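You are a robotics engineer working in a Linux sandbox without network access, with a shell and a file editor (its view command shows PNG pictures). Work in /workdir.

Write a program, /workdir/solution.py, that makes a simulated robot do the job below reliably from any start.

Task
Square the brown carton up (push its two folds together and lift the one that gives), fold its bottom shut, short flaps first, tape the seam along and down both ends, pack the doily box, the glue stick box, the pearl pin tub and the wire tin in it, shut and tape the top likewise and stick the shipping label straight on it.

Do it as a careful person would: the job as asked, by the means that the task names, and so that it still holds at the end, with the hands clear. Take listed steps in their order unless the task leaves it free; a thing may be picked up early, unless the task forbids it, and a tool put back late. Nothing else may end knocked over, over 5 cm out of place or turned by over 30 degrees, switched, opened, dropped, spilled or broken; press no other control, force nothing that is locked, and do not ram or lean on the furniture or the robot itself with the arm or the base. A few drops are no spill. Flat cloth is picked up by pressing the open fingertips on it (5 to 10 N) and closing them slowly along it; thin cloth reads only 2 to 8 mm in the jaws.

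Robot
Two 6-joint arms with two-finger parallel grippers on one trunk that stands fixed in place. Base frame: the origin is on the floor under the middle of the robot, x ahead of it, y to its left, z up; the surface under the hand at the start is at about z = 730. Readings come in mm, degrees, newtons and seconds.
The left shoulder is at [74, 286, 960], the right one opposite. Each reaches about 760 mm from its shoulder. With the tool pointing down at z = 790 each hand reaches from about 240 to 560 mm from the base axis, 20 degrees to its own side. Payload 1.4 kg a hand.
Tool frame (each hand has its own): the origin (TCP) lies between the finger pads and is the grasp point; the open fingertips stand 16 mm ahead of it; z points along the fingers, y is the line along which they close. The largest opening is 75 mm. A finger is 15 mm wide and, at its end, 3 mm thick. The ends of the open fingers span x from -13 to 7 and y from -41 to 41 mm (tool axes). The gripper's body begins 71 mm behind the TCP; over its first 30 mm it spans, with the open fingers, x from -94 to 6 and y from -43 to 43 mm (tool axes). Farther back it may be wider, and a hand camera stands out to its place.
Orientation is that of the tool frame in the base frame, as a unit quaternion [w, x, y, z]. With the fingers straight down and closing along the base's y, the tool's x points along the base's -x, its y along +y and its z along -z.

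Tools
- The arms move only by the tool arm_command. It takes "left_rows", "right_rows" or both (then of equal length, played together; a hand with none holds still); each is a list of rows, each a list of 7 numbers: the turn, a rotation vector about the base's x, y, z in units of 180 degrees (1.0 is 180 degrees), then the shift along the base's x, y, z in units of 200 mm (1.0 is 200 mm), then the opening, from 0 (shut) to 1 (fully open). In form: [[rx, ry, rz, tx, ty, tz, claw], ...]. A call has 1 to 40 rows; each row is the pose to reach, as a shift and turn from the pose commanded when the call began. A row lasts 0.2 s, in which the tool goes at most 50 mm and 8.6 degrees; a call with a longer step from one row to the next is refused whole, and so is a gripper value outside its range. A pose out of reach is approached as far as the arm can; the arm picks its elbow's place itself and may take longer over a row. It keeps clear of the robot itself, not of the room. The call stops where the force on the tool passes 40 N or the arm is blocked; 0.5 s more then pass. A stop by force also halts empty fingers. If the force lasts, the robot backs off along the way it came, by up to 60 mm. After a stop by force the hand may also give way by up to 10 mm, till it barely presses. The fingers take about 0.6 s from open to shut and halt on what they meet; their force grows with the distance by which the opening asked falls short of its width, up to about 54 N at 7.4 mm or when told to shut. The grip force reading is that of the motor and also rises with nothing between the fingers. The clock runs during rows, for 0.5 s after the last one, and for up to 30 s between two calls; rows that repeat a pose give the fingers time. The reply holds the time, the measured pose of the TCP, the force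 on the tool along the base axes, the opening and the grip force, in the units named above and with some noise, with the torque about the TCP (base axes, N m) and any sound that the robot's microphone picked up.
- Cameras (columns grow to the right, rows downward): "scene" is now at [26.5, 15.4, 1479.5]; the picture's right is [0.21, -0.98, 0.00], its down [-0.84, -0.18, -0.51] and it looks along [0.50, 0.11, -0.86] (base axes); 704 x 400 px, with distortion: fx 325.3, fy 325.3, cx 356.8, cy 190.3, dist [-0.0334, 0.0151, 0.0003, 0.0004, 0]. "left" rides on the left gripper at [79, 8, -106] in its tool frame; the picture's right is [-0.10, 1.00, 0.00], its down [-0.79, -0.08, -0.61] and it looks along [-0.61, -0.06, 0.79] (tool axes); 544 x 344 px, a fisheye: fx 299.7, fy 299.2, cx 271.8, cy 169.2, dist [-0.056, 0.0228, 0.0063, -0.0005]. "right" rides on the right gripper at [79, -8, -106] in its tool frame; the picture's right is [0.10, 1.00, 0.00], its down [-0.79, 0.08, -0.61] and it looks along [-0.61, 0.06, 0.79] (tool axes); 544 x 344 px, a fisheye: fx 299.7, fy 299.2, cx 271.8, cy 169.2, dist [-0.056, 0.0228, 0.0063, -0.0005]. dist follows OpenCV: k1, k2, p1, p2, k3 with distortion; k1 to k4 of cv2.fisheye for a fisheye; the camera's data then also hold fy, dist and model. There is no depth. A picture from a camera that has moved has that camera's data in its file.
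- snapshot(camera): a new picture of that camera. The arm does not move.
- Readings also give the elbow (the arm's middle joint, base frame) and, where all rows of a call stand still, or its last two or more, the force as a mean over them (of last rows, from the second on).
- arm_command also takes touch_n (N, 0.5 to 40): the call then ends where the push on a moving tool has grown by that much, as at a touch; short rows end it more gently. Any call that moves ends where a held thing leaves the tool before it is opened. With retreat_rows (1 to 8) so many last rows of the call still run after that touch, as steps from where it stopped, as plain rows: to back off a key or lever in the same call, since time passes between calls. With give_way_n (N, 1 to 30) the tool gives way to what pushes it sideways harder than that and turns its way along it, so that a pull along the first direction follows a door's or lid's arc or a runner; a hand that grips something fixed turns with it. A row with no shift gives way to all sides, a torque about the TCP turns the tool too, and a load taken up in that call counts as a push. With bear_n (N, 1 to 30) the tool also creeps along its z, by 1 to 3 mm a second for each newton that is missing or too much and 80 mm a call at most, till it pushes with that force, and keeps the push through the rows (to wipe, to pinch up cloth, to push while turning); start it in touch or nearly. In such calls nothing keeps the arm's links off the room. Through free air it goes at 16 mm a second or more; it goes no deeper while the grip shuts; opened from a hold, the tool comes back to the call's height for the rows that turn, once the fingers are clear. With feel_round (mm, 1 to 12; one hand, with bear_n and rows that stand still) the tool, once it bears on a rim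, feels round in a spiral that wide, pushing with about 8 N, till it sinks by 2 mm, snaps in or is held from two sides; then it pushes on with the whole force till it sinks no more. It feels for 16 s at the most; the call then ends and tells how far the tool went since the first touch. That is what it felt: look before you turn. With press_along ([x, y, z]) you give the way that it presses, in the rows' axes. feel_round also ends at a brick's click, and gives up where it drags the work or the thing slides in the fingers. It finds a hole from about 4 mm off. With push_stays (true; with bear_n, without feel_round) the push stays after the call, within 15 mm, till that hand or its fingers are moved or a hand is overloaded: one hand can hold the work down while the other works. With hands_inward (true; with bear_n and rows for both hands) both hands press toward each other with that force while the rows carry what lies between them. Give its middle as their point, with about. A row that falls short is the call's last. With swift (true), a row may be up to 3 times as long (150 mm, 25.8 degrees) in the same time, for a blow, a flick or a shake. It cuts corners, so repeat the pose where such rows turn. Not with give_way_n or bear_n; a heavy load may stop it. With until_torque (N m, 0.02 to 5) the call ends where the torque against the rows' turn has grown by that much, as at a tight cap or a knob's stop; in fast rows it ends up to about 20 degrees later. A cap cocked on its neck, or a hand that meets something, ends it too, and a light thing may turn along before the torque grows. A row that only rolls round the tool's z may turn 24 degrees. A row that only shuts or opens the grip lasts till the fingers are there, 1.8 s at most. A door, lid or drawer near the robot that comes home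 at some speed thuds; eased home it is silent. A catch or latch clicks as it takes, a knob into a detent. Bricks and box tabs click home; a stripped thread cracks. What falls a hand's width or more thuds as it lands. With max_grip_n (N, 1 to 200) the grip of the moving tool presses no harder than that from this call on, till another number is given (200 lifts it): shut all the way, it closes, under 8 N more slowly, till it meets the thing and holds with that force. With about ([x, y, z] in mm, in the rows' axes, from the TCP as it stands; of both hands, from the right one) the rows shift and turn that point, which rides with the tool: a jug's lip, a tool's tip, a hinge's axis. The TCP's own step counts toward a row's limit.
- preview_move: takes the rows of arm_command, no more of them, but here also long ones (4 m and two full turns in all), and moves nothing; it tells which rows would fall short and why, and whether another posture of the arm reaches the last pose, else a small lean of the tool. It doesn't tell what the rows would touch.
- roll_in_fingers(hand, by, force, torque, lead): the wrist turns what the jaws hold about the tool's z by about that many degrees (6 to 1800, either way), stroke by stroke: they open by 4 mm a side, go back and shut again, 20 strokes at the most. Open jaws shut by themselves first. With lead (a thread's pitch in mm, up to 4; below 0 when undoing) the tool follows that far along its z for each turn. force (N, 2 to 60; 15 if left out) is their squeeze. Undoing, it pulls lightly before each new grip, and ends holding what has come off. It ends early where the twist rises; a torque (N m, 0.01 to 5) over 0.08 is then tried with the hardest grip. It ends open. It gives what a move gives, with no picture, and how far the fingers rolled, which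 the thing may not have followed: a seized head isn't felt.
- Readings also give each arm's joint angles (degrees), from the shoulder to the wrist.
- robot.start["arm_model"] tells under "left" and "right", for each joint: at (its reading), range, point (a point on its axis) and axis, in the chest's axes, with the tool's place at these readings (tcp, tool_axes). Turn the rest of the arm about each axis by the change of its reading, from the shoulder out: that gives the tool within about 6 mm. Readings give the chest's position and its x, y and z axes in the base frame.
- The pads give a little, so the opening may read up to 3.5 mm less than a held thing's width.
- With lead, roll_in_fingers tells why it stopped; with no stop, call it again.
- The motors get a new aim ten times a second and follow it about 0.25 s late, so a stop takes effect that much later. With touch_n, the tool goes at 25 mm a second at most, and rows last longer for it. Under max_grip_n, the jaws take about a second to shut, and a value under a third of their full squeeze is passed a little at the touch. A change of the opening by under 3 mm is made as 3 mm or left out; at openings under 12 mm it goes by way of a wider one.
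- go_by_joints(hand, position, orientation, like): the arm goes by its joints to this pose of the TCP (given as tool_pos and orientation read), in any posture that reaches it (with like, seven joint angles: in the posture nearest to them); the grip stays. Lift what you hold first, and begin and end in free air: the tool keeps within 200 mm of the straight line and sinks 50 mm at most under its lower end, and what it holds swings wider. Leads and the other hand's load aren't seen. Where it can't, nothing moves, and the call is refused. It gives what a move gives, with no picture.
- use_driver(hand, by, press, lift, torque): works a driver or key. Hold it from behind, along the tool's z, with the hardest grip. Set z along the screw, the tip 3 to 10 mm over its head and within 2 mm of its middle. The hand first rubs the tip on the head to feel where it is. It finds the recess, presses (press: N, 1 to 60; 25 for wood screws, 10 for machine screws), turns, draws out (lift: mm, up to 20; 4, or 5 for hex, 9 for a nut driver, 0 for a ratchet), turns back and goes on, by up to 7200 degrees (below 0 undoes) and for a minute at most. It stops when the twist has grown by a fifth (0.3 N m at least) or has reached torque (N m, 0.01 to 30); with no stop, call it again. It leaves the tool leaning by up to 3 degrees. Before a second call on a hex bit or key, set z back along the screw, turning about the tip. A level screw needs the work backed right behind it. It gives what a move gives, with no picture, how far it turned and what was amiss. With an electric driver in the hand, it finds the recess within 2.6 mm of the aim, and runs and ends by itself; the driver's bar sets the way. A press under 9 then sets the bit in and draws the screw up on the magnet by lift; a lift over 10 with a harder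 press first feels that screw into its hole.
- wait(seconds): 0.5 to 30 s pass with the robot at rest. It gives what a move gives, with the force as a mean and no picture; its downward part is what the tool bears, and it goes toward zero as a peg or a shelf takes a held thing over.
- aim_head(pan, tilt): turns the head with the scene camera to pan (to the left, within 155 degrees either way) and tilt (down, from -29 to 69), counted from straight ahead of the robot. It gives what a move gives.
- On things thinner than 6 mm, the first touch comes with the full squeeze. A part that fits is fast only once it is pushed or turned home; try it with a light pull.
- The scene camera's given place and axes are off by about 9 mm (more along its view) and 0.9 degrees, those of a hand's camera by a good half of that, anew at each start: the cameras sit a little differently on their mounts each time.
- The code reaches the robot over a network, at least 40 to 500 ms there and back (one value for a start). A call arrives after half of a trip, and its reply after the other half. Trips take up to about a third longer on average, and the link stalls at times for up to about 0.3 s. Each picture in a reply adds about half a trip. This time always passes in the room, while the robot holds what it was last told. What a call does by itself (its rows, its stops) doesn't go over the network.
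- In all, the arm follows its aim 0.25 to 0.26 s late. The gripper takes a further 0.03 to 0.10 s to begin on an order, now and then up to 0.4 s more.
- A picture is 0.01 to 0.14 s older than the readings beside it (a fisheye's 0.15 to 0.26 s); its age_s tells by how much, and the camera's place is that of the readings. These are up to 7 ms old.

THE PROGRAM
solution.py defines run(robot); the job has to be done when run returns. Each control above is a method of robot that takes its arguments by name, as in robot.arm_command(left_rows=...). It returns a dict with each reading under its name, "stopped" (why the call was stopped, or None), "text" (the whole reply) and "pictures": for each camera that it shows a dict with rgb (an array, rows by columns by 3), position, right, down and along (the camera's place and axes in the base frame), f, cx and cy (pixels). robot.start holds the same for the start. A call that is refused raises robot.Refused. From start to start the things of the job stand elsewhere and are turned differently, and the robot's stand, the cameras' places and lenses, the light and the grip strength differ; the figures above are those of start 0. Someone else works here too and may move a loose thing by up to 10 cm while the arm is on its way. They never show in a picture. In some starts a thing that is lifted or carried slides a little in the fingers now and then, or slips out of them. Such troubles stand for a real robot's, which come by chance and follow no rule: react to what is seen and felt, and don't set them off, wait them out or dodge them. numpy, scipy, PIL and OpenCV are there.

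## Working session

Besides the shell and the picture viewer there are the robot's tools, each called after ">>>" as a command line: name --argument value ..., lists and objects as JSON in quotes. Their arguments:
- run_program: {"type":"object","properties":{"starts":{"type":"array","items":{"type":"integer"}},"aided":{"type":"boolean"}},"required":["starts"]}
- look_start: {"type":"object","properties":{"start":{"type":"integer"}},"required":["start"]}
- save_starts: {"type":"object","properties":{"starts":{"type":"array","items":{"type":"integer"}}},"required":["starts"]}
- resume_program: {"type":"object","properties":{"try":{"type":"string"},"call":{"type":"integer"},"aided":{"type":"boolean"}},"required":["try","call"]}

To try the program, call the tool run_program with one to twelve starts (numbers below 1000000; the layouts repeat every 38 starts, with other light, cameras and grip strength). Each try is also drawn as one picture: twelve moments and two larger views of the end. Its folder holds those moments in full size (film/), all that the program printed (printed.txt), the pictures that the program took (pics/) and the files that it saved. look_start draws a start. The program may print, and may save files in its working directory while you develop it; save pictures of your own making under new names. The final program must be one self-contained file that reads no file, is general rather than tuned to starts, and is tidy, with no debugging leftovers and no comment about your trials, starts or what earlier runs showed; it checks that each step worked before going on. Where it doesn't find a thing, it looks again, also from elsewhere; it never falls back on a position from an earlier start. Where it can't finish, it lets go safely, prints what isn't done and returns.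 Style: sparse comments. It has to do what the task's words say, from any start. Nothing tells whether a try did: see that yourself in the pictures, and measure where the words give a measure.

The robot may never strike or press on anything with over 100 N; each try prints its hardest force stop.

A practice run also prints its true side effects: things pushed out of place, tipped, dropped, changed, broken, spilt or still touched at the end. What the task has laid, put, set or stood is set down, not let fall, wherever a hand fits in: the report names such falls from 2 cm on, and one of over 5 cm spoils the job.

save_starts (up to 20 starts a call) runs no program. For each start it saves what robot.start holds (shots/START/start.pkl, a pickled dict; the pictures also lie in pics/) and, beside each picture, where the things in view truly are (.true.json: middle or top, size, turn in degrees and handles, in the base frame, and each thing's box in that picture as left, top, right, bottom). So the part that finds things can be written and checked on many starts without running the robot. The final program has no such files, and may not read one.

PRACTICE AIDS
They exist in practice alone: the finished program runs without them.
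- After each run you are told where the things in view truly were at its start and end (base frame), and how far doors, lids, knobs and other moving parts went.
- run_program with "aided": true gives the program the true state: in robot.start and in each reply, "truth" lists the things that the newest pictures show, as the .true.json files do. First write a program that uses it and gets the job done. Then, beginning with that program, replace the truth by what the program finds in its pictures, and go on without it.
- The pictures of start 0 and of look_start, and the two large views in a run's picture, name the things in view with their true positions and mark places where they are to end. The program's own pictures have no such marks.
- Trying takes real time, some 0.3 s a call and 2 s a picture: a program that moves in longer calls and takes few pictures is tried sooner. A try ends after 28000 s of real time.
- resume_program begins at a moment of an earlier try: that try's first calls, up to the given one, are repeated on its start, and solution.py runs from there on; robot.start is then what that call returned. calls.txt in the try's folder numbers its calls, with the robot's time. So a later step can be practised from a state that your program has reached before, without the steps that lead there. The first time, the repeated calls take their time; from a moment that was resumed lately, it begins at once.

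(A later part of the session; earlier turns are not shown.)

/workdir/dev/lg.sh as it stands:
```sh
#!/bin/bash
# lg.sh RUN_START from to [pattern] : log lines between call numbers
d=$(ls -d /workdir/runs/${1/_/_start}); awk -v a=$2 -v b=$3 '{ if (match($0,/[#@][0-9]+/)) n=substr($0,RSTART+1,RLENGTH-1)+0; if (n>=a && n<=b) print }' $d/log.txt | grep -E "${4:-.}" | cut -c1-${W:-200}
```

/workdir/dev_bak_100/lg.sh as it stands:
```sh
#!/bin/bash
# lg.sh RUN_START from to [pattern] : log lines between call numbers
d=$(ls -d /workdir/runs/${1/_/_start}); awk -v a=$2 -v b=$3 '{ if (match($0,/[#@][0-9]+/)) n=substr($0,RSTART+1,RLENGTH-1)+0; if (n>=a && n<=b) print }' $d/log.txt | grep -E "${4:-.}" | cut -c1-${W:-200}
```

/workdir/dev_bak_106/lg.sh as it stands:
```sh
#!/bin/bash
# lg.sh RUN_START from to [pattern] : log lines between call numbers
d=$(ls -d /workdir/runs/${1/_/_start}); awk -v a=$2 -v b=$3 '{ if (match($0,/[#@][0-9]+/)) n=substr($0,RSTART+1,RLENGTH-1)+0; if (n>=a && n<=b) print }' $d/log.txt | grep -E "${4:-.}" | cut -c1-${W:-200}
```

View /workdir/tmp/a.png

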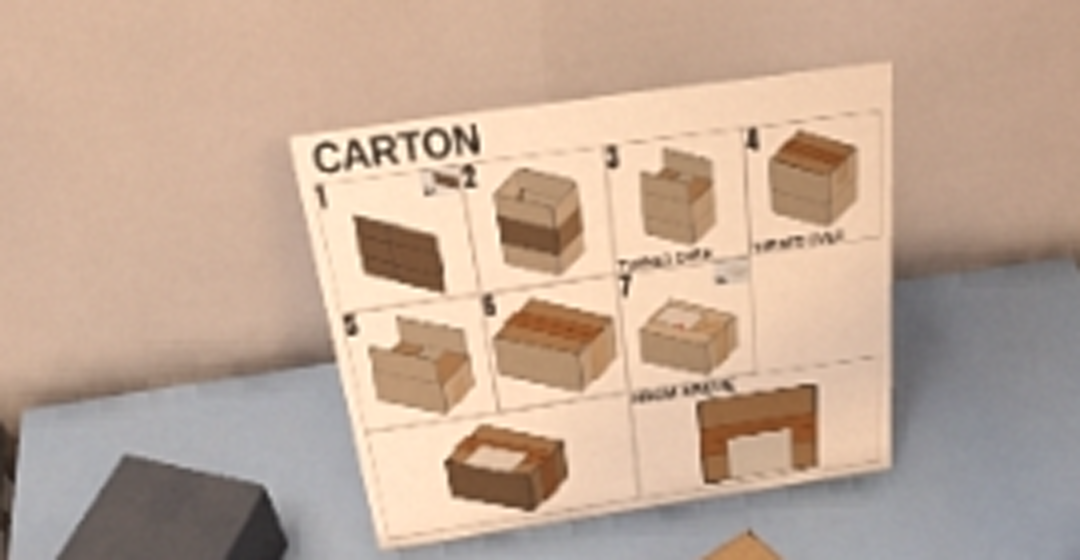

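>>> run_program --starts '[19,20,21,22,23,24]' --aided true

```text
start 19: the program ran to its end; ended at 1225 s after 568 calls; force stops 0; side effects: none; picture: runs/111_start19/film.png
truly, at the start (base frame, mm): brown carton middle [333.0, -49.0, 732.0], turned -96.0 degrees; doily box middle [438.0, 147.0, 746.0], turned 127.0 degrees; brown carton inside top [294.0, -45.0, 803.0], turned -96.0 degrees; glue stick box middle [331.0, 259.0, 741.0], turned 36.0 degrees; pearl pin tub middle [561.0, -150.0, 747.0], turned -84.0 degrees; wire tin middle [648.0, -288.0, 743.0], turned -111.0 degrees; shipping label middle [457.0, 318.0, 805.0], turned -87.0 degrees; brown carton left wall middle [336.0, -19.0, 738.0], turned to 2.0 degrees (shut 90.0, open 0.0); brown carton left bottom flap middle [259.0, -12.0, 738.0], turned to 0.0 degrees (shut 90.0, open 0.0); brown carton left top flap middle [413.0, -27.0, 738.0], turned to 0.0 degrees (shut 90.0, open 0.0); brown carton front bottom flap middle [252.0, -41.0, 732.0], turned to 0.0 degrees (shut 90.0, open 0.0); brown carton front top flap middle [414.0, -58.0, 732.0], turned to 0.0 degrees (shut 90.0, open 0.0); teal tape gun middle [439.0, -407.0, 759.0], turned 23.0 degrees; label feeder middle [483.0, 319.0, 767.0], turned -87.0 degrees; brown carton right wall middle [316.0, -219.0, 734.0], turned to 2.0 degrees (shut 90.0, open 0.0); brown carton right bottom flap middle [239.0, -211.0, 734.0], turned to -0.0 degrees (shut 90.0, open 0.0)
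truly, at the end (base frame, mm): brown carton middle [481.0, -7.0, 777.0], turned -50.0 degrees; shipping label middle [409.0, -66.0, 826.0], turned -138.0 degrees; doily ruffle middle [214.0, 574.0, 769.0], turned 31.0 degrees; ribbon bow middle [320.0, 595.0, 762.0], turned 101.0 degrees; doily ruffle middle [132.0, 558.0, 769.0], turned -16.0 degrees; teal tape gun middle [436.0, -406.0, 759.0], turned 23.0 degrees; label feeder middle [483.0, 319.0, 767.0], turned -87.0 degrees; doily ruffle middle [198.0, 659.0, 769.0], turned -110.0 degrees; pick board middle [206.0, 617.0, 743.0], turned -79.0 degrees; doily ruffle middle [280.0, 675.0, 769.0], turned -63.0 degrees; brown carton back wall middle [375.0, -104.0, 777.0], turned to 92.6 degrees (shut 90.0, open 0.0); brown carton back top flap middle [402.0, -81.0, 823.0], turned to 90.2 degrees (shut 90.0, open 0.0); brown carton right top flap middle [469.0, -107.0, 818.0], turned to 91.4 degrees (shut 90.0, open 0.0); brown carton right wall middle [493.0, -134.0, 777.0], turned to 87.4 degrees (shut 90.0, open 0.0)
truly, parts that move: brown carton left wall turns from 90 (shut) to 0 (open) degrees: 2 at the start, 2 to 135 on the way, 87.4 at the end; brown carton left bottom flap turns from 90 (shut) to 0 (open) degrees: 0 at the start, -5.2 to 97.1 on the way, 89.7 at the end; brown carton left top flap turns from 90 (shut) to 0 (open) degrees: 0 at the start, -6 to 96.3 on the way, 89.9 at the end; brown carton front bottom flap turns from 90 (shut) to 0 (open) degrees: 0 at the start, -0.3 to 90.5 on the way, 90 at the end; brown carton front top flap turns from 90 (shut) to 0 (open) degrees: 0 at the start, -3.4 to 90.4 on the way, 90.2 at the end; brown carton right wall turns from 90 (shut) to 0 (open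) degrees: 2 at the start, 2 to 90.9 on the way, 87.4 at the end; brown carton right bottom flap turns from 90 (shut) to 0 (open) degrees: -0 at the start, -0 to 162.1 on the way, 89.7 at the end; brown carton right top flap turns from 90 (shut) to 0 (open) degrees: -0 at the start, -0.5 to 161.3 on the way, 91.4 at the end
  #156 shut:292<shut_flaps:147  L [385.1  12.2 920.1] F[-0.7  0.9  1.6] o0.0 R [327.2 -56.7 883.5] F[0.9 0.7 1.9] o71.5  stopped in row 3 (right hand): the held thing left the tool; the commanded pose is now the measured one 
@300 taped [1.0, 1.0, 1.0] 0.2s
  #337 stow:176<pack:235 {'touch_n': 8} L [384.2  20.4 766.4] F[-0.9 -0.7  5. ] o39.1   {'the left forearm leant on something, up to 6 N': ''}
  #338 stow:180<pack:235 {'max_grip_n': 200} L [383.7  19.8 767.6] F[-0.1  0.3 -0.1] o48.3   {'the left forearm leant on something, up to 5 N': ''}
  #449 shut:292<shut_flaps:147  L [403.5  19.4 849. ] F[-0.4  0.1  1.7] o0.0 R [344.1 -55.5 811.4] F[1.  2.2 1.3] o71.8  stopped in row 3 (right hand): the held thing left the tool; the commanded pose is now the measured one 
@516 taped [1.0, 1.0, 1.0] 0.3s
  ~ label 1.181188941001892 1.0189866112650046
== done call 568 t1224 c[481, -7, 777] y-50 t90 bbf=90 btf=90 fbf=90 ftf=90 lbf=90 ltf=90 lw=87 rbf=90 rtf=91 | doily -21,-10,23 y4 t0 | glue -10,47,18 y3 t0 | pearl 3,-3,56 y53 t0 | wire -54,-8,52 y28 t0 | shipping -4,-21,96 y-88 t0

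start 20: the program ran to its end; ended at 1011 s after 565 calls; force stops 0; side effects: none; picture: runs/111_start20/film.png
truly, at the start (base frame, mm): brown carton middle [318.0, -67.0, 732.0], turned -84.0 degrees; doily box middle [411.0, 161.0, 746.0], turned 153.0 degrees; brown carton inside top [278.0, -72.0, 803.0], turned -84.0 degrees; glue stick box middle [276.0, 283.0, 741.0], turned 136.0 degrees; pearl pin tub middle [564.0, -211.0, 747.0], turned -116.0 degrees; wire tin middle [662.0, -318.0, 743.0], turned 89.0 degrees; shipping label middle [543.0, 318.0, 805.0], turned -90.0 degrees; teal tape gun middle [431.0, -415.0, 759.0], turned 19.0 degrees; brown carton left top flap middle [391.0, -29.0, 738.0], turned to 0.0 degrees (shut 90.0, open 0.0); brown carton left wall middle [314.0, -38.0, 738.0], turned to 2.0 degrees (shut 90.0, open 0.0); brown carton front top flap middle [399.0, -59.0, 732.0], turned to 0.0 degrees (shut 90.0, open 0.0); label feeder middle [569.0, 318.0, 767.0], turned -90.0 degrees; brown carton left bottom flap middle [237.0, -46.0, 738.0], turned to 0.0 degrees (shut 90.0, open 0.0); brown carton front bottom flap middle [237.0, -76.0, 732.0], turned to 0.0 degrees (shut 90.0, open 0.0); brown carton right bottom flap middle [260.0, -245.0, 734.0], turned to -0.0 degrees (shut 90.0, open 0.0); brown carton right wall middle [337.0, -237.0, 734.0], turned to 2.0 degrees (shut 90.0, open 0.0)
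truly, at the end (base frame, mm): brown carton middle [481.0, -16.0, 777.0], turned -53.0 degrees; brown carton inside top [423.0, -58.0, 738.0], turned -53.0 degrees; shipping label middle [408.0, -70.0, 826.0], turned -141.0 degrees; doily ruffle middle [214.0, 574.0, 769.0], turned 31.0 degrees; ribbon bow middle [320.0, 595.0, 762.0], turned 101.0 degrees; doily ruffle middle [132.0, 558.0, 769.0], turned -16.0 degrees; teal tape gun middle [433.0, -414.0, 759.0], turned 19.0 degrees; doily ruffle middle [198.0, 659.0, 769.0], turned -110.0 degrees; pick board middle [206.0, 617.0, 743.0], turned -79.0 degrees; doily ruffle middle [280.0, 675.0, 769.0], turned -63.0 degrees; label feeder middle [569.0, 318.0, 767.0], turned -90.0 degrees; brown carton back wall middle [369.0, -106.0, 777.0], turned to 92.7 degrees (shut 90.0, open 0.0); brown carton back top flap middle [398.0, -85.0, 823.0], turned to 90.1 degrees (shut 90.0, open 0.0); brown carton right top flap middle [463.0, -115.0, 819.0], turned to 89.9 degrees (shut 90.0, open 0.0); brown carton right wall middle [486.0, -143.0, 777.0], turned to 87.3 degrees (shut 90.0, open 0.0)
truly, parts that move: brown carton left top flap turns from 90 (shut) to 0 (open) degrees: 0 at the start, -5.3 to 96.1 on the way, 89.9 at the end; brown carton left wall turns from 90 (shut) to 0 (open) degrees: 2 at the start, 2 to 135 on the way, 87.3 at the end; brown carton front top flap turns from 90 (shut) to 0 (open) degrees: 0 at the start, -1.3 to 90.3 on the way, 90.2 at the end; brown carton left bottom flap turns from 90 (shut) to 0 (open) degrees: 0 at the start, -4.9 to 96.8 on the way, 89.7 at the end; brown carton front bottom flap turns from 90 (shut) to 0 (open) degrees: 0 at the start, -0.6 to 90.4 on the way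, 90 at the end; brown carton right bottom flap turns from 90 (shut) to 0 (open) degrees: -0 at the start, -0 to 160.7 on the way, 89.7 at the end; brown carton right wall turns from 90 (shut) to 0 (open) degrees: 2 at the start, 2 to 92.8 on the way, 87.3 at the end; brown carton back bottom flap turns from 90 (shut) to 0 (open) degrees: 0 at the start, -1.2 to 90.3 on the way, 90 at the end
@287 taped [1.0, 1.0, 1.0] 0.2s
@513 taped [1.0, 1.0, 1.0] 0.3s
  ~ label 1.1457629203796387 1.021814404432133
== done call 565 t1011 c[481, -16, 777] y-53 t90 bbf=90 btf=90 fbf=90 ftf=90 lbf=90 ltf=90 lw=87 rbf=90 rtf=90 | doily -16,-5,23 y8 t0 | glue -16,53,18 y8 t0 | pearl 5,4,56 y-27 t0 | wire -50,-6,52 y69 t0 | shipping -4,-19,96 y-88 t0

start 21: the program ran to its end; ended at 1688 s after 876 calls; force stops 1, the hardest at 40 N; side effects: none; picture: runs/111_start21/film.png
truly, at the start (base frame, mm): brown carton middle [339.0, -26.0, 732.0], turned -79.0 degrees; doily box middle [356.0, 159.0, 746.0], turned -53.0 degrees; brown carton inside top [300.0, -34.0, 803.0], turned -79.0 degrees; glue stick box middle [365.0, 272.0, 741.0], turned -28.0 degrees; pearl pin tub middle [614.0, -276.0, 747.0], turned -138.0 degrees; wire tin middle [708.0, -323.0, 743.0], turned -36.0 degrees; shipping label middle [514.0, 308.0, 805.0], turned -90.0 degrees; brown carton left top flap middle [409.0, 18.0, 738.0], turned to 0.0 degrees (shut 90.0, open 0.0); brown carton left wall middle [333.0, 3.0, 738.0], turned to 2.0 degrees (shut 90.0, open 0.0); brown carton front top flap middle [419.0, -11.0, 732.0], turned to 0.0 degrees (shut 90.0, open 0.0); label feeder middle [540.0, 308.0, 767.0], turned -90.0 degrees; brown carton left bottom flap middle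 [257.0, -12.0, 738.0], turned to 0.0 degrees (shut 90.0, open 0.0); brown carton front bottom flap middle [259.0, -42.0, 732.0], turned to 0.0 degrees (shut 90.0, open 0.0); teal tape gun middle [471.0, -450.0, 759.0], turned 21.0 degrees; brown carton right bottom flap middle [295.0, -208.0, 734.0], turned to -0.0 degrees (shut 90.0, open 0.0); brown carton back top flap middle [446.0, -148.0, 741.0], turned to 0.0 degrees (shut 90.0, open 0.0)
truly, at the end (base frame, mm): shipping label middle [514.0, 308.0, 806.0], turned -90.0 degrees; doily ruffle middle [249.0, 539.0, 769.0], turned 31.0 degrees; doily ruffle middle [167.0, 523.0, 769.0], turned -16.0 degrees; ribbon bow middle [355.0, 559.0, 762.0], turned 101.0 degrees; doily ruffle middle [233.0, 623.0, 769.0], turned -110.0 degrees; pick board middle [241.0, 581.0, 743.0], turned -79.0 degrees; doily ruffle middle [316.0, 639.0, 769.0], turned -63.0 degrees; doily ruffle middle [151.0, 607.0, 769.0], turned -157.0 degrees; label feeder middle [540.0, 308.0, 767.0], turned -90.0 degrees; teal tape gun middle [551.0, -293.0, 779.0], turned 123.0 degrees; brown carton left wall middle [313.0, 91.0, 777.0], turned to 90.0 degrees (shut 90.0, open 0.0); brown carton left top flap middle [333.0, 63.0, 819.0], turned to 90.0 degrees (shut 90.0, open 0.0); brown carton right top flap middle [428.0, -68.0, 854.0], turned to 11.2 degrees (shut 90.0, open 0.0); brown carton front top flap middle [402.0, 30.0, 823.0], turned to 90.3 degrees (shut 90.0, open 0.0)
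truly, parts that move: brown carton left top flap turns from 90 (shut) to 0 (open) degrees: 0 at the start, -5.3 to 96 on the way, 90 at the end; brown carton left wall turns from 90 (shut) to 0 (open) degrees: 2 at the start, 2 to 135 on the way, 90 at the end; brown carton front top flap turns from 90 (shut) to 0 (open) degrees: 0 at the start, -3.2 to 90.4 on the way, 90.3 at the end; brown carton left bottom flap turns from 90 (shut) to 0 (open) degrees: 0 at the start, -5.2 to 97.8 on the way, 89.7 at the end; brown carton front bottom flap turns from 90 (shut) to 0 (open) degrees: 0 at the start, -0.3 to 90.5 on the way, 90 at the end; brown carton right bottom flap turns from 90 (shut) to 0 (open) degrees: -0 at the start, -0 to 162 on the way, 89.7 at the end; brown carton back top flap turns from 90 (shut) to 0 (open) degrees: 0 at the start, -1.6 to 90.7 on the way, 90.3 at the end; brown carton back bottom flap turns from 90 (shut) to 0 (open) degrees: 0 at the start, -1.4 to 90.3 on the way, 90 at the end
 31.7 920.6] F[ 0.5  1.2 -0.8] o0.0 R [320.3 -62.6 882.4] F[0.  1.2 2.6] o71.8  stopped in row 3 (right hand): the held thing left the tool; the commanded pose is now the measured one 
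@278 taped [0.0, 0.0, 0.11] 0.2s
!! #278 Upset the tape doesn't run along the whole seam and down both ends tape_seam:194<attempt:15
  #301 take_gun:94<tape_seam:189  R [ 482.  -500.3  823.2] F[-0.2  0.5 -1.4] o0.0  stopped in row 4 (right hand): the held thing left the tool; the commanded pose is now the measured one 
!! #301 Upset stopped in row 4 (right hand): the held thing left the tool; the commanded pose is now the measured one take_gun:94<tape_seam:189
@370 taped [1.0, 1.0, 1.0] 0.2s
  #518 shut:292<shut_flaps:147  L [406.6  19.  851.7] F[ 0.  -0.6  1.1] o0.0 R [348.2 -59.2 821.2] F[-1.1 -0.3  1.7] o71.8  stopped in row 3 (right hand): the held thing left the tool; the commanded pose is now the measured one 
@584 taped [0.58, 0.0, 1.0] 0.3s
!! #584 Upset the tape doesn't run along the whole seam and down both ends tape_seam:194<attempt:15
@667 taped [0.59, 0.0, 1.0] 0.2s
!! #667 Upset the tape doesn't run along the whole seam and down both ends tape_seam:194<attempt:15
@748 taped [0.48, 0.0, 1.0] 0.3s
!! #748 Upset the tape doesn't run along the whole seam and down both ends tape_seam:194<attempt:15
  #757 go:304<carry:312  L [402.2 299.6 807.6] F[5.2 1.4 0.7] o0.0 R [334.3  45.6 802.4] F[-0.4 -0.8 -1.3] o0.0  stopped in row 6 (left hand): the force on the tool passed its limit at 40 N (the readings are from after the stop); the commanded pose is now the measured one {'stops so far': '1, the hardest at 40 N'}
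!! #757 Upset stopped in row 6 (left hand): the force on the tool passed its limit at 40 N (the readings are from after the  go:304<carry:312
  #826 HEARD thud park_gun:182<tape_seam:191
  #826 park_gun:182<tape_seam:191  R [ 557.9 -296.6 1060.4] F[-0.7 -0.4 -0.8] o0.0  stopped in row 8 (right hand): the held thing left the tool; the commanded pose is now the measured one {'stops so far': '1, the hardest at 40 N'}
!! #826 Upset stopped in row 8 (right hand): the held thing left the tool; the commanded pose is now the measured one park_gun:182<tape_seam:191
!! #847 Upset the tape gun has moved confirm:122<take_gun:81
!! #871 Upset the gun's handle isn't in the fingers take_gun:89<park:168
!! #876 Stuck the gun's handle isn't in the fingers attempt:19
STUCK in 12 taping the top c[430, 51, 777] y-54 t90 bbf=90 btf=90 fbf=90 ftf=90 lbf=90 ltf=90 lw=90 rbf=90 rtf=11

start 22: the program ran to its end; ended at 942 s after 526 calls; force stops 0; side effects: none; picture: runs/111_start22/film.png
truly, at the start (base frame, mm): brown carton middle [304.0, -62.0, 732.0], turned -79.0 degrees; doily box middle [412.0, 103.0, 746.0], turned -50.0 degrees; brown carton inside top [265.0, -69.0, 803.0], turned -79.0 degrees; glue stick box middle [332.0, 221.0, 741.0], turned 30.0 degrees; pearl pin tub middle [600.0, -338.0, 747.0], turned -80.0 degrees; wire tin middle [537.0, -290.0, 743.0], turned 132.0 degrees; shipping label middle [479.0, 273.0, 805.0], turned -90.0 degrees; brown carton left top flap middle [374.0, -17.0, 738.0], turned to 0.0 degrees (shut 90.0, open 0.0); brown carton left wall middle [298.0, -32.0, 738.0], turned to 2.0 degrees (shut 90.0, open 0.0); teal tape gun middle [436.0, -485.0, 759.0], turned 21.0 degrees; brown carton front top flap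 middle [383.0, -46.0, 732.0], turned to 0.0 degrees (shut 90.0, open 0.0); brown carton left bottom flap middle [222.0, -47.0, 738.0], turned to 0.0 degrees (shut 90.0, open 0.0); brown carton front bottom flap middle [224.0, -77.0, 732.0], turned to 0.0 degrees (shut 90.0, open 0.0); label feeder middle [505.0, 273.0, 767.0], turned -90.0 degrees; brown carton back top flap middle [410.0, -184.0, 741.0], turned to 0.0 degrees (shut 90.0, open 0.0); brown carton back wall middle [330.0, -199.0, 741.0], turned to 178.0 degrees (shut 90.0, open 0.0)
truly, at the end (base frame, mm): brown carton middle [478.0, -12.0, 777.0], turned -50.0 degrees; shipping label middle [409.0, -69.0, 826.0], turned -138.0 degrees; doily ruffle middle [214.0, 504.0, 769.0], turned 31.0 degrees; ribbon bow middle [320.0, 524.0, 762.0], turned 101.0 degrees; doily ruffle middle [132.0, 488.0, 769.0], turned -16.0 degrees; doily ruffle middle [280.0, 604.0, 769.0], turned -63.0 degrees; doily ruffle middle [198.0, 588.0, 769.0], turned -110.0 degrees; pick board middle [206.0, 546.0, 743.0], turned -79.0 degrees; teal tape gun middle [435.0, -484.0, 759.0], turned 22.0 degrees; label feeder middle [505.0, 273.0, 767.0], turned -90.0 degrees; brown carton back wall middle [372.0, -108.0, 777.0], turned to 92.7 degrees (shut 90.0, open 0.0); brown carton back top flap middle [400.0, -86.0, 823.0], turned to 90.1 degrees (shut 90.0, open 0.0); brown carton right top flap middle [466.0, -112.0, 819.0], turned to 89.9 degrees (shut 90.0, open 0.0); brown carton right wall middle [490.0, -138.0, 777.0], turned to 87.3 degrees (shut 90.0, open 0.0)
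truly, parts that move: brown carton left top flap turns from 90 (shut) to 0 (open) degrees: 0 at the start, -5.5 to 95 on the way, 89.8 at the end; brown carton left wall turns from 90 (shut) to 0 (open) degrees: 2 at the start, 2 to 135 on the way, 87.3 at the end; brown carton front top flap turns from 90 (shut) to 0 (open) degrees: 0 at the start, -4.4 to 90.3 on the way, 90.2 at the end; brown carton left bottom flap turns from 90 (shut) to 0 (open) degrees: 0 at the start, -4.9 to 97.5 on the way, 89.7 at the end; brown carton front bottom flap turns from 90 (shut) to 0 (open) degrees: 0 at the start, -0.1 to 90.5 on the way, 90 at the end; brown carton back top flap turns from 90 (shut) to 0 (open) degrees: 0 at the start, -0.7 to 90.4 on the way, 90.1 at the end; brown carton back wall turns from 90 (shut) to 0 (open) degrees: 178 at the start, 45 to 178 on the way, 92.7 at the end; brown carton right bottom flap turns from 90 (shut) to 0 (open) degrees: -0 at the start, -0 to 158.5 on the way, 89.7 at the end
  #158 shut:292<shut_flaps:147  L [394.2  14.6 921.3] F[0.7 0.5 1.6] o0.0 R [332.3 -62.8 889.7] F[-1.3  0.2  1.2] o71.7  stopped in row 3 (right hand): the held thing left the tool; the commanded pose is now the measured one 
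@256 taped [1.0, 1.0, 1.0] 0.2s
  #405 shut:292<shut_flaps:147  L [408.5  12.  847.3] F[ 0.7 -0.4  1.1] o0.0 R [346.1 -65.  813.1] F[1.5 0.9 2.2] o72.0  stopped in row 3 (right hand): the held thing left the tool; the commanded pose is now the measured one 
@474 taped [1.0, 1.0, 1.0] 0.3s
  ~ label 1.080924153327942 0.9944598337950139
== done call 526 t941 c[478, -12, 777] y-50 t90 bbf=90 btf=90 fbf=90 ftf=90 lbf=90 ltf=90 lw=87 rbf=90 rtf=90 | doily -28,-7,23 y5 t0 | glue 1,51,18 y3 t0 | pearl 2,2,56 y80 t0 | wire -54,-4,52 y77 t0 | shipping -4,-18,96 y-88 t0

start 23: the program ran to its end; ended at 1019 s after 537 calls; force stops 0; side effects: none; picture: runs/111_start23/film.png
truly, at the start (base frame, mm): brown carton middle [404.0, -105.0, 732.0], turned -61.0 degrees; doily box middle [442.0, 174.0, 746.0], turned 41.0 degrees; brown carton inside top [370.0, -124.0, 803.0], turned -61.0 degrees; glue stick box middle [270.0, 258.0, 741.0], turned 13.0 degrees; pearl pin tub middle [640.0, -212.0, 747.0], turned -69.0 degrees; wire tin middle [676.0, -320.0, 743.0], turned 153.0 degrees; shipping label middle [546.0, 273.0, 805.0], turned -73.0 degrees; doily ruffle middle [249.0, 539.0, 769.0], turned 31.0 degrees; doily ruffle middle [167.0, 523.0, 769.0], turned -16.0 degrees; ribbon bow middle [355.0, 559.0, 762.0], turned 101.0 degrees; doily ruffle middle [233.0, 623.0, 769.0], turned -110.0 degrees; brown carton back bottom flap middle [401.0, -267.0, 741.0], turned to 0.0 degrees (shut 90.0, open 0.0); pick board middle [241.0, 581.0, 743.0], turned -79.0 degrees; doily ruffle middle [316.0, 639.0, 769.0], turned -63.0 degrees; brown carton front bottom flap middle [333.0, -145.0, 732.0], turned to 0.0 degrees (shut 90.0, open 0.0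); brown carton left bottom flap middle [322.0, -117.0, 738.0], turned to 0.0 degrees (shut 90.0, open 0.0)
truly, at the end (base frame, mm): brown carton middle [485.0, -11.0, 777.0], turned -49.0 degrees; glue stick box middle [456.0, -17.0, 748.0], turned -46.0 degrees; shipping label middle [418.0, -71.0, 826.0], turned -135.0 degrees; doily ruffle middle [249.0, 539.0, 769.0], turned 31.0 degrees; doily ruffle middle [167.0, 523.0, 769.0], turned -16.0 degrees; ribbon bow middle [355.0, 559.0, 762.0], turned 101.0 degrees; doily ruffle middle [233.0, 623.0, 769.0], turned -110.0 degrees; pick board middle [241.0, 581.0, 743.0], turned -79.0 degrees; doily ruffle middle [316.0, 639.0, 769.0], turned -63.0 degrees; doily ruffle middle [151.0, 607.0, 769.0], turned -157.0 degrees; teal tape gun middle [462.0, -454.0, 759.0], turned 19.0 degrees; label feeder middle [571.0, 281.0, 767.0], turned -73.0 degrees; brown carton back wall middle [382.0, -111.0, 777.0], turned to 92.7 degrees (shut 90.0, open 0.0); brown carton back top flap middle [409.0, -87.0, 823.0], turned to 90.1 degrees (shut 90.0, open 0.0); brown carton right top flap middle [476.0, -112.0, 819.0], turned to 90.2 degrees (shut 90.0, open 0.0); brown carton right wall middle [501.0, -138.0, 777.0], turned to 87.3 degrees (shut 90.0, open 0.0)
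truly, parts that move: brown carton back bottom flap turns from 90 (shut) to 0 (open) degrees: 0 at the start, -1.6 to 90.3 on the way, 90 at the end; brown carton front bottom flap turns from 90 (shut) to 0 (open) degrees: 0 at the start, 0 to 90.4 on the way, 90 at the end; brown carton left bottom flap turns from 90 (shut) to 0 (open) degrees: 0 at the start, -4.5 to 95.8 on the way, 89.7 at the end; brown carton left top flap turns from 90 (shut) to 0 (open) degrees: 0 at the start, -5.5 to 95.3 on the way, 89.8 at the end; brown carton left wall turns from 90 (shut) to 0 (open) degrees: 2 at the start, 2 to 135 on the way, 87.3 at the end; brown carton front top flap turns from 90 (shut) to 0 (open) degrees: 0 at the start, -2.2 to 90.3 on the way, 90.2 at the end; brown carton back top flap turns from 90 (shut) to 0 (open) degrees: 0 at the start, -1.9 to 90.4 on the way, 90.1 at the end; brown carton back wall turns from 90 (shut) to 0 (open) degrees: 178 at the start, 45 to 178 on the way, 92.7 at the end
  #157 shut:292<shut_flaps:147  L [386.4  12.3 923.1] F[-1.3  1.2  1.3] o0.0 R [334.9 -63.5 884.4] F[-0.5 -0.5  1.1] o71.7  stopped in row 3 (right hand): the held thing left the tool; the commanded pose is now the measured one 
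@266 taped [1.0, 1.0, 1.0] 0.2s
  #414 shut:292<shut_flaps:147  L [408.   16.6 852.5] F[-0.4  1.   2.3] o0.0 R [353.2 -60.2 811.8] F[-0.7 -0.2  2. ] o71.7  stopped in row 3 (right hand): the held thing left the tool; the commanded pose is now the measured one 
@480 taped [1.0, 1.0, 1.0] 0.3s
  ~ label 2.2025980949401855 1.0261426592797784
== done call 537 t1019 c[485, -11, 777] y-49 t90 bbf=90 btf=90 fbf=90 ftf=90 lbf=90 ltf=90 lw=87 rbf=90 rtf=90 | doily -28,-9,23 y3 t0 | glue -18,46,18 y3 t0 | pearl -0,-3,56 y16 t0 | wire -56,-7,52 y-52 t0 | shipping -2,-18,96 y-86 t0

start 24: the program ran to its end; ended at 1221 s after 639 calls; force stops 0; side effects: none; picture: runs/111_start24/film.png
truly, at the start (base frame, mm): brown carton middle [342.0, -72.0, 732.0], turned -60.0 degrees; doily box middle [477.0, 101.0, 746.0], turned -173.0 degrees; brown carton inside top [308.0, -92.0, 803.0], turned -60.0 degrees; glue stick box middle [312.0, 208.0, 741.0], turned 116.0 degrees; pearl pin tub middle [567.0, -272.0, 747.0], turned -71.0 degrees; wire tin middle [630.0, -340.0, 743.0], turned -62.0 degrees; shipping label middle [488.0, 291.0, 805.0], turned -117.0 degrees; brown carton left top flap middle [394.0, -8.0, 738.0], turned to 0.0 degrees (shut 90.0, open 0.0); brown carton left wall middle [327.0, -46.0, 738.0], turned to 2.0 degrees (shut 90.0, open 0.0); brown carton front top flap middle [413.0, -32.0, 732.0], turned to 0.0 degrees (shut 90.0, open 0.0); brown carton left bottom flap middle [260.0, -84.0, 738.0], turned to 0.0 degrees (shut 90.0, open 0.0); label feeder middle [511.0, 280.0, 767.0], turned -117.0 degrees; brown carton front bottom flap middle [271.0, -112.0, 732.0], turned to 0.0 degrees (shut 90.0, open 0.0); teal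 tape gun middle [444.0, -456.0, 759.0], turned 17.0 degrees; brown carton right bottom flap middle [359.0, -258.0, 734.0], turned to -0.0 degrees (shut 90.0, open 0.0); brown carton back bottom flap middle [341.0, -234.0, 741.0], turned to 0.0 degrees (shut 90.0, open 0.0)
truly, at the end (base frame, mm): brown carton middle [479.0, -8.0, 777.0], turned -50.0 degrees; shipping label middle [409.0, -68.0, 825.0], turned -140.0 degrees; doily ruffle middle [214.0, 504.0, 769.0], turned 31.0 degrees; ribbon bow middle [320.0, 524.0, 762.0], turned 101.0 degrees; doily ruffle middle [132.0, 488.0, 769.0], turned -16.0 degrees; doily ruffle middle [280.0, 604.0, 769.0], turned -63.0 degrees; doily ruffle middle [198.0, 588.0, 769.0], turned -110.0 degrees; pick board middle [206.0, 546.0, 743.0], turned -79.0 degrees; teal tape gun middle [440.0, -457.0, 759.0], turned 17.0 degrees; label feeder middle [511.0, 280.0, 767.0], turned -117.0 degrees; brown carton back wall middle [372.0, -104.0, 777.0], turned to 92.4 degrees (shut 90.0, open 0.0); brown carton back top flap middle [399.0, -82.0, 823.0], turned to 90.1 degrees (shut 90.0, open 0.0); brown carton right top flap middle [467.0, -108.0, 819.0], turned to 89.8 degrees (shut 90.0, open 0.0); brown carton right wall middle [490.0, -135.0, 777.0], turned to 87.6 degrees (shut 90.0, open 0.0)
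truly, parts that move: brown carton left top flap turns from 90 (shut) to 0 (open) degrees: 0 at the start, -5.3 to 96.5 on the way, 89.8 at the end; brown carton left wall turns from 90 (shut) to 0 (open) degrees: 2 at the start, 2 to 135 on the way, 87.6 at the end; brown carton front top flap turns from 90 (shut) to 0 (open) degrees: 0 at the start, -1.3 to 90.3 on the way, 90.2 at the end; brown carton left bottom flap turns from 90 (shut) to 0 (open) degrees: 0 at the start, -4.9 to 97.4 on the way, 89.7 at the end; brown carton front bottom flap turns from 90 (shut) to 0 (open) degrees: 0 at the start, 0 to 90.4 on the way, 90 at the end; brown carton right bottom flap turns from 90 (shut) to 0 (open) degrees: -0 at the start, -0 to 161.7 on the way, 89.7 at the end; brown carton back bottom flap turns from 90 (shut) to 0 (open) degrees: 0 at the start, -1.3 to 90.3 on the way, 90 at the end; brown carton back wall turns from 90 (shut) to 0 (open) degrees: 178 at the start, 45 to 178 on the way, 92.4 at the end
  #155 fold:229<shut:290  L [406.2  32.4 955.6] F[ 2.5  1.9 -0.4] o0.0 R [324.6 -50.9 883.4] F[-2.9 -2.2  3.4] o72.2  stopped in row 10 (right hand): the held thing left the tool; the commanded pose is now the measured one 
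  #160 shut:292<shut_flaps:147  L [403.9  26.  925.4] F[1.  0.5 1.2] o0.0 R [318.6 -57.3 893.8] F[-0.5 -0.4  1.5] o71.6  stopped in row 4 (right hand): the held thing left the tool; the commanded pose is now the measured one 
@261 taped [0.17, 0.0, 1.0] 0.2s
!! #261 Upset the tape doesn't run along the whole seam and down both ends tape_seam:194<attempt:15
@335 taped [1.0, 1.0, 1.0] 0.3s
!! #368 Upset the hand met something over the glue stick box take:62<pack:234
@587 taped [1.0, 1.0, 1.0] 0.2s
  ~ label -0.6160659790039062 0.9790512465373962
== done call 639 t1220 c[479, -8, 777] y-50 t90 bbf=90 btf=90 fbf=90 ftf=90 lbf=90 ltf=90 lw=88 rbf=90 rtf=90 | doily -21,-11,23 y6 t0 | glue 0,49,18 y7 t0 | pearl 3,-2,56 y22 t0 | wire -53,-7,52 y23 t0 | shipping -2,-21,95 y-90 t0
```

```bash
cd /workdir/dev; W=210 ./lg.sh 111_21 215 280 | grep -v "bear:" | cut -c1-210; echo; W=210 ./lg.sh 111_24 160 262 "carton|expect|~|draw|HEARD|!!|take_gun" | grep -v bear | cut -c1-200
```

```text
  #215 lay_gun:134<park:170  R [ 470.2 -511.2  784.5] F[ 0.1 -0.2 -3.4] o21.8   
  #216 lay_gun:135<park:170 {'touch_n': 15} R [ 469.3 -510.8  763.2] F[-0.2 -0.1 -3.3] o21.8   
  #217 lay_gun:138<park:170  R [ 467.5 -514.   760.9] F[-1.2  1.7 -2. ] o21.8   
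  #218 lay_gun:139<park:170 {'max_grip_n': 200} R [ 468.9 -513.   762.5] F[-0.5  0.2  0.1] o54.8   
  #219 lay_gun:140<park:170  R [ 467.8 -511.5  851. ] F[-1.1  0.4  0.2] o54.8   
  #220 park:177<attempt:15  R [ 272.4 -436.3  997.7] F[ 1.7 -0.5  0.6] o54.8   
@222 locate tape gun worth 0.85 [ 484.8 -458.1   57. ] err [-1.2 -1.1] 1.0 0.2s
@222 locate upturned tape gun worth 0.17 [ 513.5 -324.8   98.5] err [ 27.5 132.2] 42.5 0.1s
== 5 taping the bottom call 222 t376 | c[359, -106, 846] y-44 t90 bbf=32 fbf=52 lbf=89 lw=87 rbf=92
@223 carton [414.4 -61.3] -43.7 skew 85.6 [90.  90.  64.8 78. ] agree 0.75 err [ 3.2 -4.6] 0.3 -1.8 | c[359, -106, 846] y-44 t90 bbf=32 fbf=52 lbf=89 lw=87 rbf=92 0.1s
@224 locate tape gun worth 0.85 [ 484.9 -458.1   57. ] err [-1.1 -1.1] 1.0 0.2s
@224 locate upturned tape gun worth 0.17 [ 513.  -324.9   98.9] err [ 27.  132.1] 42.9 0.1s
@225 carton [414.7 -61.3] -43.5 skew 85.7 [90.  90.  62.2 76. ] agree 0.75 err [ 3.6 -4.6] 0.5 -1.7 | c[359, -106, 846] y-44 t90 bbf=32 fbf=52 lbf=89 lw=87 rbf=92 0.1s
  #226 take_gun:80<tape_seam:189  R [ 473.9 -508.3  813.9] F[ 1.  -0.1  0. ] o69.8   
  #227 view:36<confirm:113 {'seconds': 0.5} L [ 276.9  410.2 1001.1] F[0.  0.6 0. ] o62.2 R [ 473.8 -508.2  813.9] F[ 0.6 -0.5  1. ] o69.8   
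@228 confirm tape gun  err [-0.6 -3. ] 0.3
  #229 take_gun:83<tape_seam:189 {'touch_n': 15} R [ 475.1 -509.3  759.7] F[ 0.2 -0.4 -0.1] o55.8   
  #230 take_gun:87<tape_seam:189 {'max_grip_n': 200} R [ 475.2 -509.4  759.6] F[0.5 0.7 1.6] o21.8   
  #231 take_gun:94<tape_seam:189  R [ 477.2 -509.   832.7] F[ 0.6 -0.1 -4.7] o21.8   
  #232 tape:172<tape_seam:190  R [ 477.6 -508.3  901.5] F[-1.7  1.8 -4.7] o21.8   
  #233 tape:173<tape_seam:190  L [ 360.4   -9.8 1039.7] F[ 0.  -0.4  0.3] o56.2   
@234 expect [-0.2  0.4  0. ] c[359, -106, 846] y-44 t90 bbf=32 fbf=52 lbf=89 lw=87 rbf=92
  #235 tape:175<tape_seam:190  L [361.7  -8.8 971.3] F[ 0.5 -0.4  2.3] o56.2   
  #236 tape:176<tape_seam:190  L [349.4  -1.5 906. ] F[-2.3  4.4 19. ] o56.0   
  #238 tape:178<tape_seam:190  R [ 567.4 -207.9 1022.5] F[-4.9  0.7 -5.2] o21.8   
  #239 draw:169<tape:179  L [350.2  -3.5 907. ] F[-4.6  5.4 18.3] o56.0 R [ 538.3 -180.9 1020. ] F[ 6.8 -7.3 -3.9] o21.8   
  ~ wall [ 99.   -3.7 -52.3] 9.957867759460955
  #240 draw:169<tape:182  L [349.   -2.9 905.4] F[-3.3  4.8 20.8] o56.0 R [ 496.5 -140.5 1103.5] F[ 0.8  0.1 -3.6] o21.8   
  #241 draw:169<tape:184  L [349.1  -3.1 905.4] F[-2.9  3.7 19.4] o56.0 R [ 463.1 -110.5 1096.6] F[-1.1 -0.7  6.5] o21.8   
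  ~ top [67.3 -3.8  8.2] [-1.1 -0.7  6.5]
  #242 draw:169<tape:188  L [349.1  -3.1 905.4] F[-3.4  4.4 19.4] o56.0 R [ 418.9  -67.6 1097.4] F[ 1.7 -0.6  4.6] o21.8   
  #243 tape:190<tape_seam:190  L [401.4  32.5 956.3] F[-4.7  0.6  4.5] o0.0   
  #244 tape:191<tape_seam:190  L [399.7  36.8 905. ] F[-1.5 -3.  16.6] o0.0   
  #246 draw:169<tape:193  L [399.7  36.8 905. ] F[-2.9 -2.3 15.3] o0.0 R [ 294.    47.7 1083.5] F[0.6 0.8 4. ] o21.8   
  #247 draw:169<tape:195  L [399.8  36.9 905. ] F[-2.1 -2.1 16.2] o0.0 R [ 218.5  119.6 1010.1] F[ 0.3  0.1 -3.6] o21.8   
  #248 draw:169<tape:197  L [398.9  37.  904.3] F[-0.3 -3.2 15.3] o0.0 R [ 227.   109.2 1010.2] F[-3.8  4.7 -3. ] o21.8   
  #249 draw:169<tape:198  L [399.3  37.1 904.3] F[ 0.5 -3.7 17.3] o0.0 R [227.1 108.9 977.2] F[-4.7  4.1 -2. ] o21.8   
  ~ left wall [-111.4   -5.8  -49.6] -6.231369897513405 -1.6011274986959734
  #250 draw:169<tape:202  L [399.6  36.8 904. ] F[-0.4 -1.7 15.1] o0.0 R [238.4  97.4 991.3] F[-3.4  3.  -4.8] o21.8   
  #251 draw:169<tape:202  L [399.6  36.8 904. ] F[-0.9 -3.  15.4] o0.0 R [ 251.1   86.3 1000.7] F[-2.9  2.6 -4.8] o21.8   
  #252 draw:169<tape:202  L [399.7  36.8 904. ] F[-0.1 -2.9 15.2] o0.0 R [ 263.2   74.9 1012.1] F[-4.   6.  -4.3] o21.8   
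  #253 draw:169<tape:202  L [399.7  36.8 904. ] F[-0.8 -1.8 15.4] o0.0 R [ 276.2   64.4 1021. ] F[-4.3  2.2 -5.2] o21.8   
  #254 draw:169<tape:203  L [401.2  36.5 905. ] F[-3.8 -1.8 15.8] o0.0 R [ 257.9   84.  1020.8] F[-0.3 -1.9 -4.3] o21.8   
  #255 tape:204<tape_seam:190  L [445.5  97.1 976.1] F[-3.9 -0.3 -1.1] o0.0   
  #256 tape:205<tape_seam:190  L [ 276.6  409.  1003.2] F[1.4 0.7 1.8] o0.0   
  #258 tape:206<tape_seam:190  R [ 569.7 -210.6 1154.7] F[-4.4  0.3 -7.1] o21.8   
  #259 park_gun:182<tape_seam:191  R [ 479.1 -503.8  963.1] F[-4.1  3.7 -6.3] o21.8   
  #260 lay_gun:134<park_gun:183  R [ 480.  -505.6  786.7] F[-0.2 -0.9 -2.8] o21.8   
  #261 lay_gun:135<park_gun:183 {'touch_n': 15} R [ 478.2 -504.   764.8] F[-0.9  1.  -3.5] o21.8   
  #262 lay_gun:138<park_gun:183  R [ 477.1 -505.6  762.5] F[ 1.1 -2.3 -0.3] o21.8   
  #263 lay_gun:139<park_gun:183 {'max_grip_n': 200} R [ 477.4 -504.8  763.8] F[ 0.9 -1.1 -0.6] o54.8   
  #264 lay_gun:140<park_gun:183  R [ 476.2 -504.   853.3] F[ 0.3  0.4 -0.6] o54.8   
  #265 tape_seam:192<attempt:15  R [ 271.3 -436.8  999.2] F[ 1.5 -0.6  0.6] o54.8   
@267 carton [467.2 -29.8] -58.5 skew 88.8 [90. 90. 90. 81.] agree 0.84 err [ 3.9 -7.2] 0.5 -1.7 | c[402, -60, 846] y-59 t90 bbf=44 btf=9 fbf=53 ftf=-3 lbf=87 lw=90 rbf=91 0.1s
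  #269 taped:213<tape_seam:193  L [363.3 133.  928. ] F[-0.1  0.3  0.6] o75.0   
  #270 view:36<taped:214 {'seconds': 0.5} L [363.2 133.1 927.9] F[ 0.  -0.7 -0.2] o75.0 R [ 270.5 -436.4  998.4] F[1.3 0.4 0. ] o54.8   
  #272 taped:215<tape_seam:193  L [ 278.   410.  1001.1] F[-1.9 -1.3 -1.5] o75.0   
  #274 taped:213<tape_seam:193  R [ 519.7 -194.6  927.7] F[0.4 0.6 1. ] o74.8   
  #275 view:36<taped:214 {'seconds': 0.5} L [ 277.5  410.3 1001.1] F[0.8 0.7 0.5] o75.0 R [ 519.6 -194.7  927.5] F[-0.8  0.   0.6] o74.8   
  #277 taped:215<tape_seam:193  R [ 270.4 -436.3  997.3] F[-0.5  0.  -0.7] o74.8   
@278 taped [0.0, 0.0, 0.11] 0.2s
!! #278 Upset the tape doesn't run along the whole seam and down both ends tape_seam:194<attempt:15
  #279 withdraw:26<attempt:18 {'seconds': 1.5} L [ 277.5  410.4 1001.1] F[1.1 0.3 0.5] o75.0 R [ 270.7 -437.2  997.1] F[0.7 0.2 0.1] o74.8   
  #280 withdraw:37<attempt:18 {'max_grip_n': 200} L [ 277.5  410.5 1001. ] F[ 0.6 -0.1  0.8] o75.0 R [ 270.9 -437.1  997.1] F[-0.9  0.7 -0.2] o74.8   

@165 carton [414.3 -60.7] -43.2 skew 86.0 [90.  90.  54.  47.5] agree 0.79 err [4.3 0.9] 0.8 -1.5 | c[358, -111, 846] y-44 t90 bbf=38 fbf=53 lbf=89 lw=88 rbf=90 0.1s
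  #183 take_gun:80<park:168  R [ 393.6 -493.9  816.8] F[-1.4 -1.1  1.3] o70.0   
  #186 take_gun:83<park:168 {'touch_n': 15} R [ 392.8 -493.6  762.2] F[0.3 0.2 1. ] o56.2   
  #187 take_gun:87<park:168 {'max_grip_n': 200} R [ 392.4 -493.9  761.4] F[-0.9  0.5  2.9] o21.8   
  #188 take_gun:94<park:168  R [ 394.6 -493.9  833.8] F[-0.3 -0.5 -6.6] o21.8   
@198 carton [414.4 -60.8] -43.0 skew 86.2 [90.  90.  54.5 47.2] agree 0.79 err [4.3 0.9] 1.0 -1.3 | c[358, -111, 846] y-44 t90 bbf=38 fbf=53 lbf=89 lw=88 rbf=90 0.1s
@200 carton [414.3 -60.7] -43.2 skew 86.0 [90.  90.  54.  47.8] agree 0.79 err [4.3 0.9] 0.8 -1.5 | c[358, -111, 846] y-44 t90 bbf=38 fbf=53 lbf=89 lw=88 rbf=90 0.1s
  #201 take_gun:80<tape_seam:189  R [ 442.1 -517.4  816.4] F[-0.3 -0.1  0.8] o69.8   
  #204 take_gun:83<tape_seam:189 {'touch_n': 15} R [ 440.6 -518.7  761. ] F[-0.8  1.2  1.2] o55.8   
  #205 take_gun:87<tape_seam:189 {'max_grip_n': 200} R [ 440.5 -518.7  761.3] F[ 0.6 -1.1  3.1] o21.8   
  #206 take_gun:94<tape_seam:189  R [ 442.6 -516.9  833.8] F[-0.6  1.4 -4.4] o21.8   
@209 expect [ 0.2  0.4 -0.2] c[358, -111, 846] y-44 t90 bbf=38 fbf=53 lbf=89 lw=88 rbf=90
  #218 draw:169<tape:179  L [356.6 -13.7 909.5] F[-5.6  5.6 15.8] o55.6 R [ 537.7 -186.4 1028.4] F[ 4.9 -6.  -4.4] o21.8   
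  ~ wall [ 99.6  -2.7 -51.8] 7.679006300038905
  #219 HEARD rip draw:169<tape:182
  #219 draw:169<tape:182  L [355.2 -12.5 907.6] F[-2.6  2.4 18.1] o55.6 R [ 497.6 -145.1 1115.2] F[ 0.9  0.6 -3.4] o21.8   
  #220 HEARD rip draw:169<tape:184
  #220 draw:169<tape:184  L [355.7 -12.1 907.4] F[-2.5  1.9 17.3] o55.6 R [ 463.  -114.9 1103.8] F[-2.5 -0.9  3.5] o21.8   
  ~ top [68.2 -8.2  5. ] [-2.5 -0.9  3.5]
  #221 draw:169<tape:188  L [355.7 -12.1 907.4] F[-2.3  2.4 17.3] o55.6 R [ 417.3  -69.8 1104.8] F[1.7 0.7 2.3] o21.8   
  #229 HEARD snap draw:169<tape:193
  #229 draw:169<tape:193  L [410.7  32.6 902.8] F[-1.3  2.3 17.5] o0.0 R [ 292.6   49.5 1090.2] F[-0.9 -2.1  1.9] o21.8   
  #230 draw:169<tape:195  L [410.7  32.5 902.8] F[-1.4  1.3 17.2] o0.0 R [ 217.3  123.1 1016.3] F[ 0.5 -1.2 -3.8] o21.8   
  #231 draw:169<tape:197  L [408.1  31.7 902.3] F[ 1.8 -1.7 16.9] o0.0 R [ 225.2  113.2 1014.6] F[-3.5  1.8 -5.4] o21.8   
  #232 draw:169<tape:198  L [408.2  31.7 902.3] F[ 1.9 -1.  16.9] o0.0 R [225.  113.9 982. ] F[-3.4  3.3 -2.6] o21.8   
  ~ left wall [-112.3   -6.5  -53.9] -4.737481623354985 -4.6358024783078235
  #233 draw:169<tape:202  L [408.2  31.3 902.4] F[ 1.  -0.2 15.9] o0.0 R [237.3 102.9 997.6] F[-2.1  4.9 -6.1] o21.8   
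  #234 draw:169<tape:202  L [408.2  31.3 902.4] F[ 1.6  0.3 16.8] o0.0 R [ 250.8   91.3 1010.5] F[-3.7  4.  -5.4] o21.8   
  #235 draw:169<tape:202  L [408.3  31.3 902.4] F[ 0.8  0.3 17.3] o0.0 R [ 263.5   79.9 1021.3] F[-4.7  6.2 -1.6] o21.8   
  #236 draw:169<tape:202  L [408.3  31.3 902.4] F[ 1.3  0.3 16.3] o0.0 R [ 277.1   68.3 1030.4] F[-2.8  6.1 -4. ] o21.8   
  #237 draw:169<tape:203  L [409.7  30.6 903. ] F[ 0.4  1.2 15.5] o0.0 R [ 257.2   86.9 1027.7] F[-0.3 -1.9 -3.7] o21.8   
@250 carton [430.4 -48.6] -44.2 skew 86.0 [90.  90.  90.  89.2] agree 0.84 err [5.5 1. ] -0.2 -1.6 | c[373, -99, 846] y-44 t90 bbf=90 fbf=90 ftf=2 lbf=90 lw=88 rbf=90 0.1s
!! #261 Upset the tape doesn't run along the whole seam and down both ends tape_seam:194<attempt:15
  #262 withdraw:26<attempt:18 {'seconds': 1.5} L [ 277.7  408.  1004.7] F[-0.7  0.5 -0.6] o74.7 R [ 267.8 -445.   998.6] F[-0.1  0.3 -0.2] o73.8   
```

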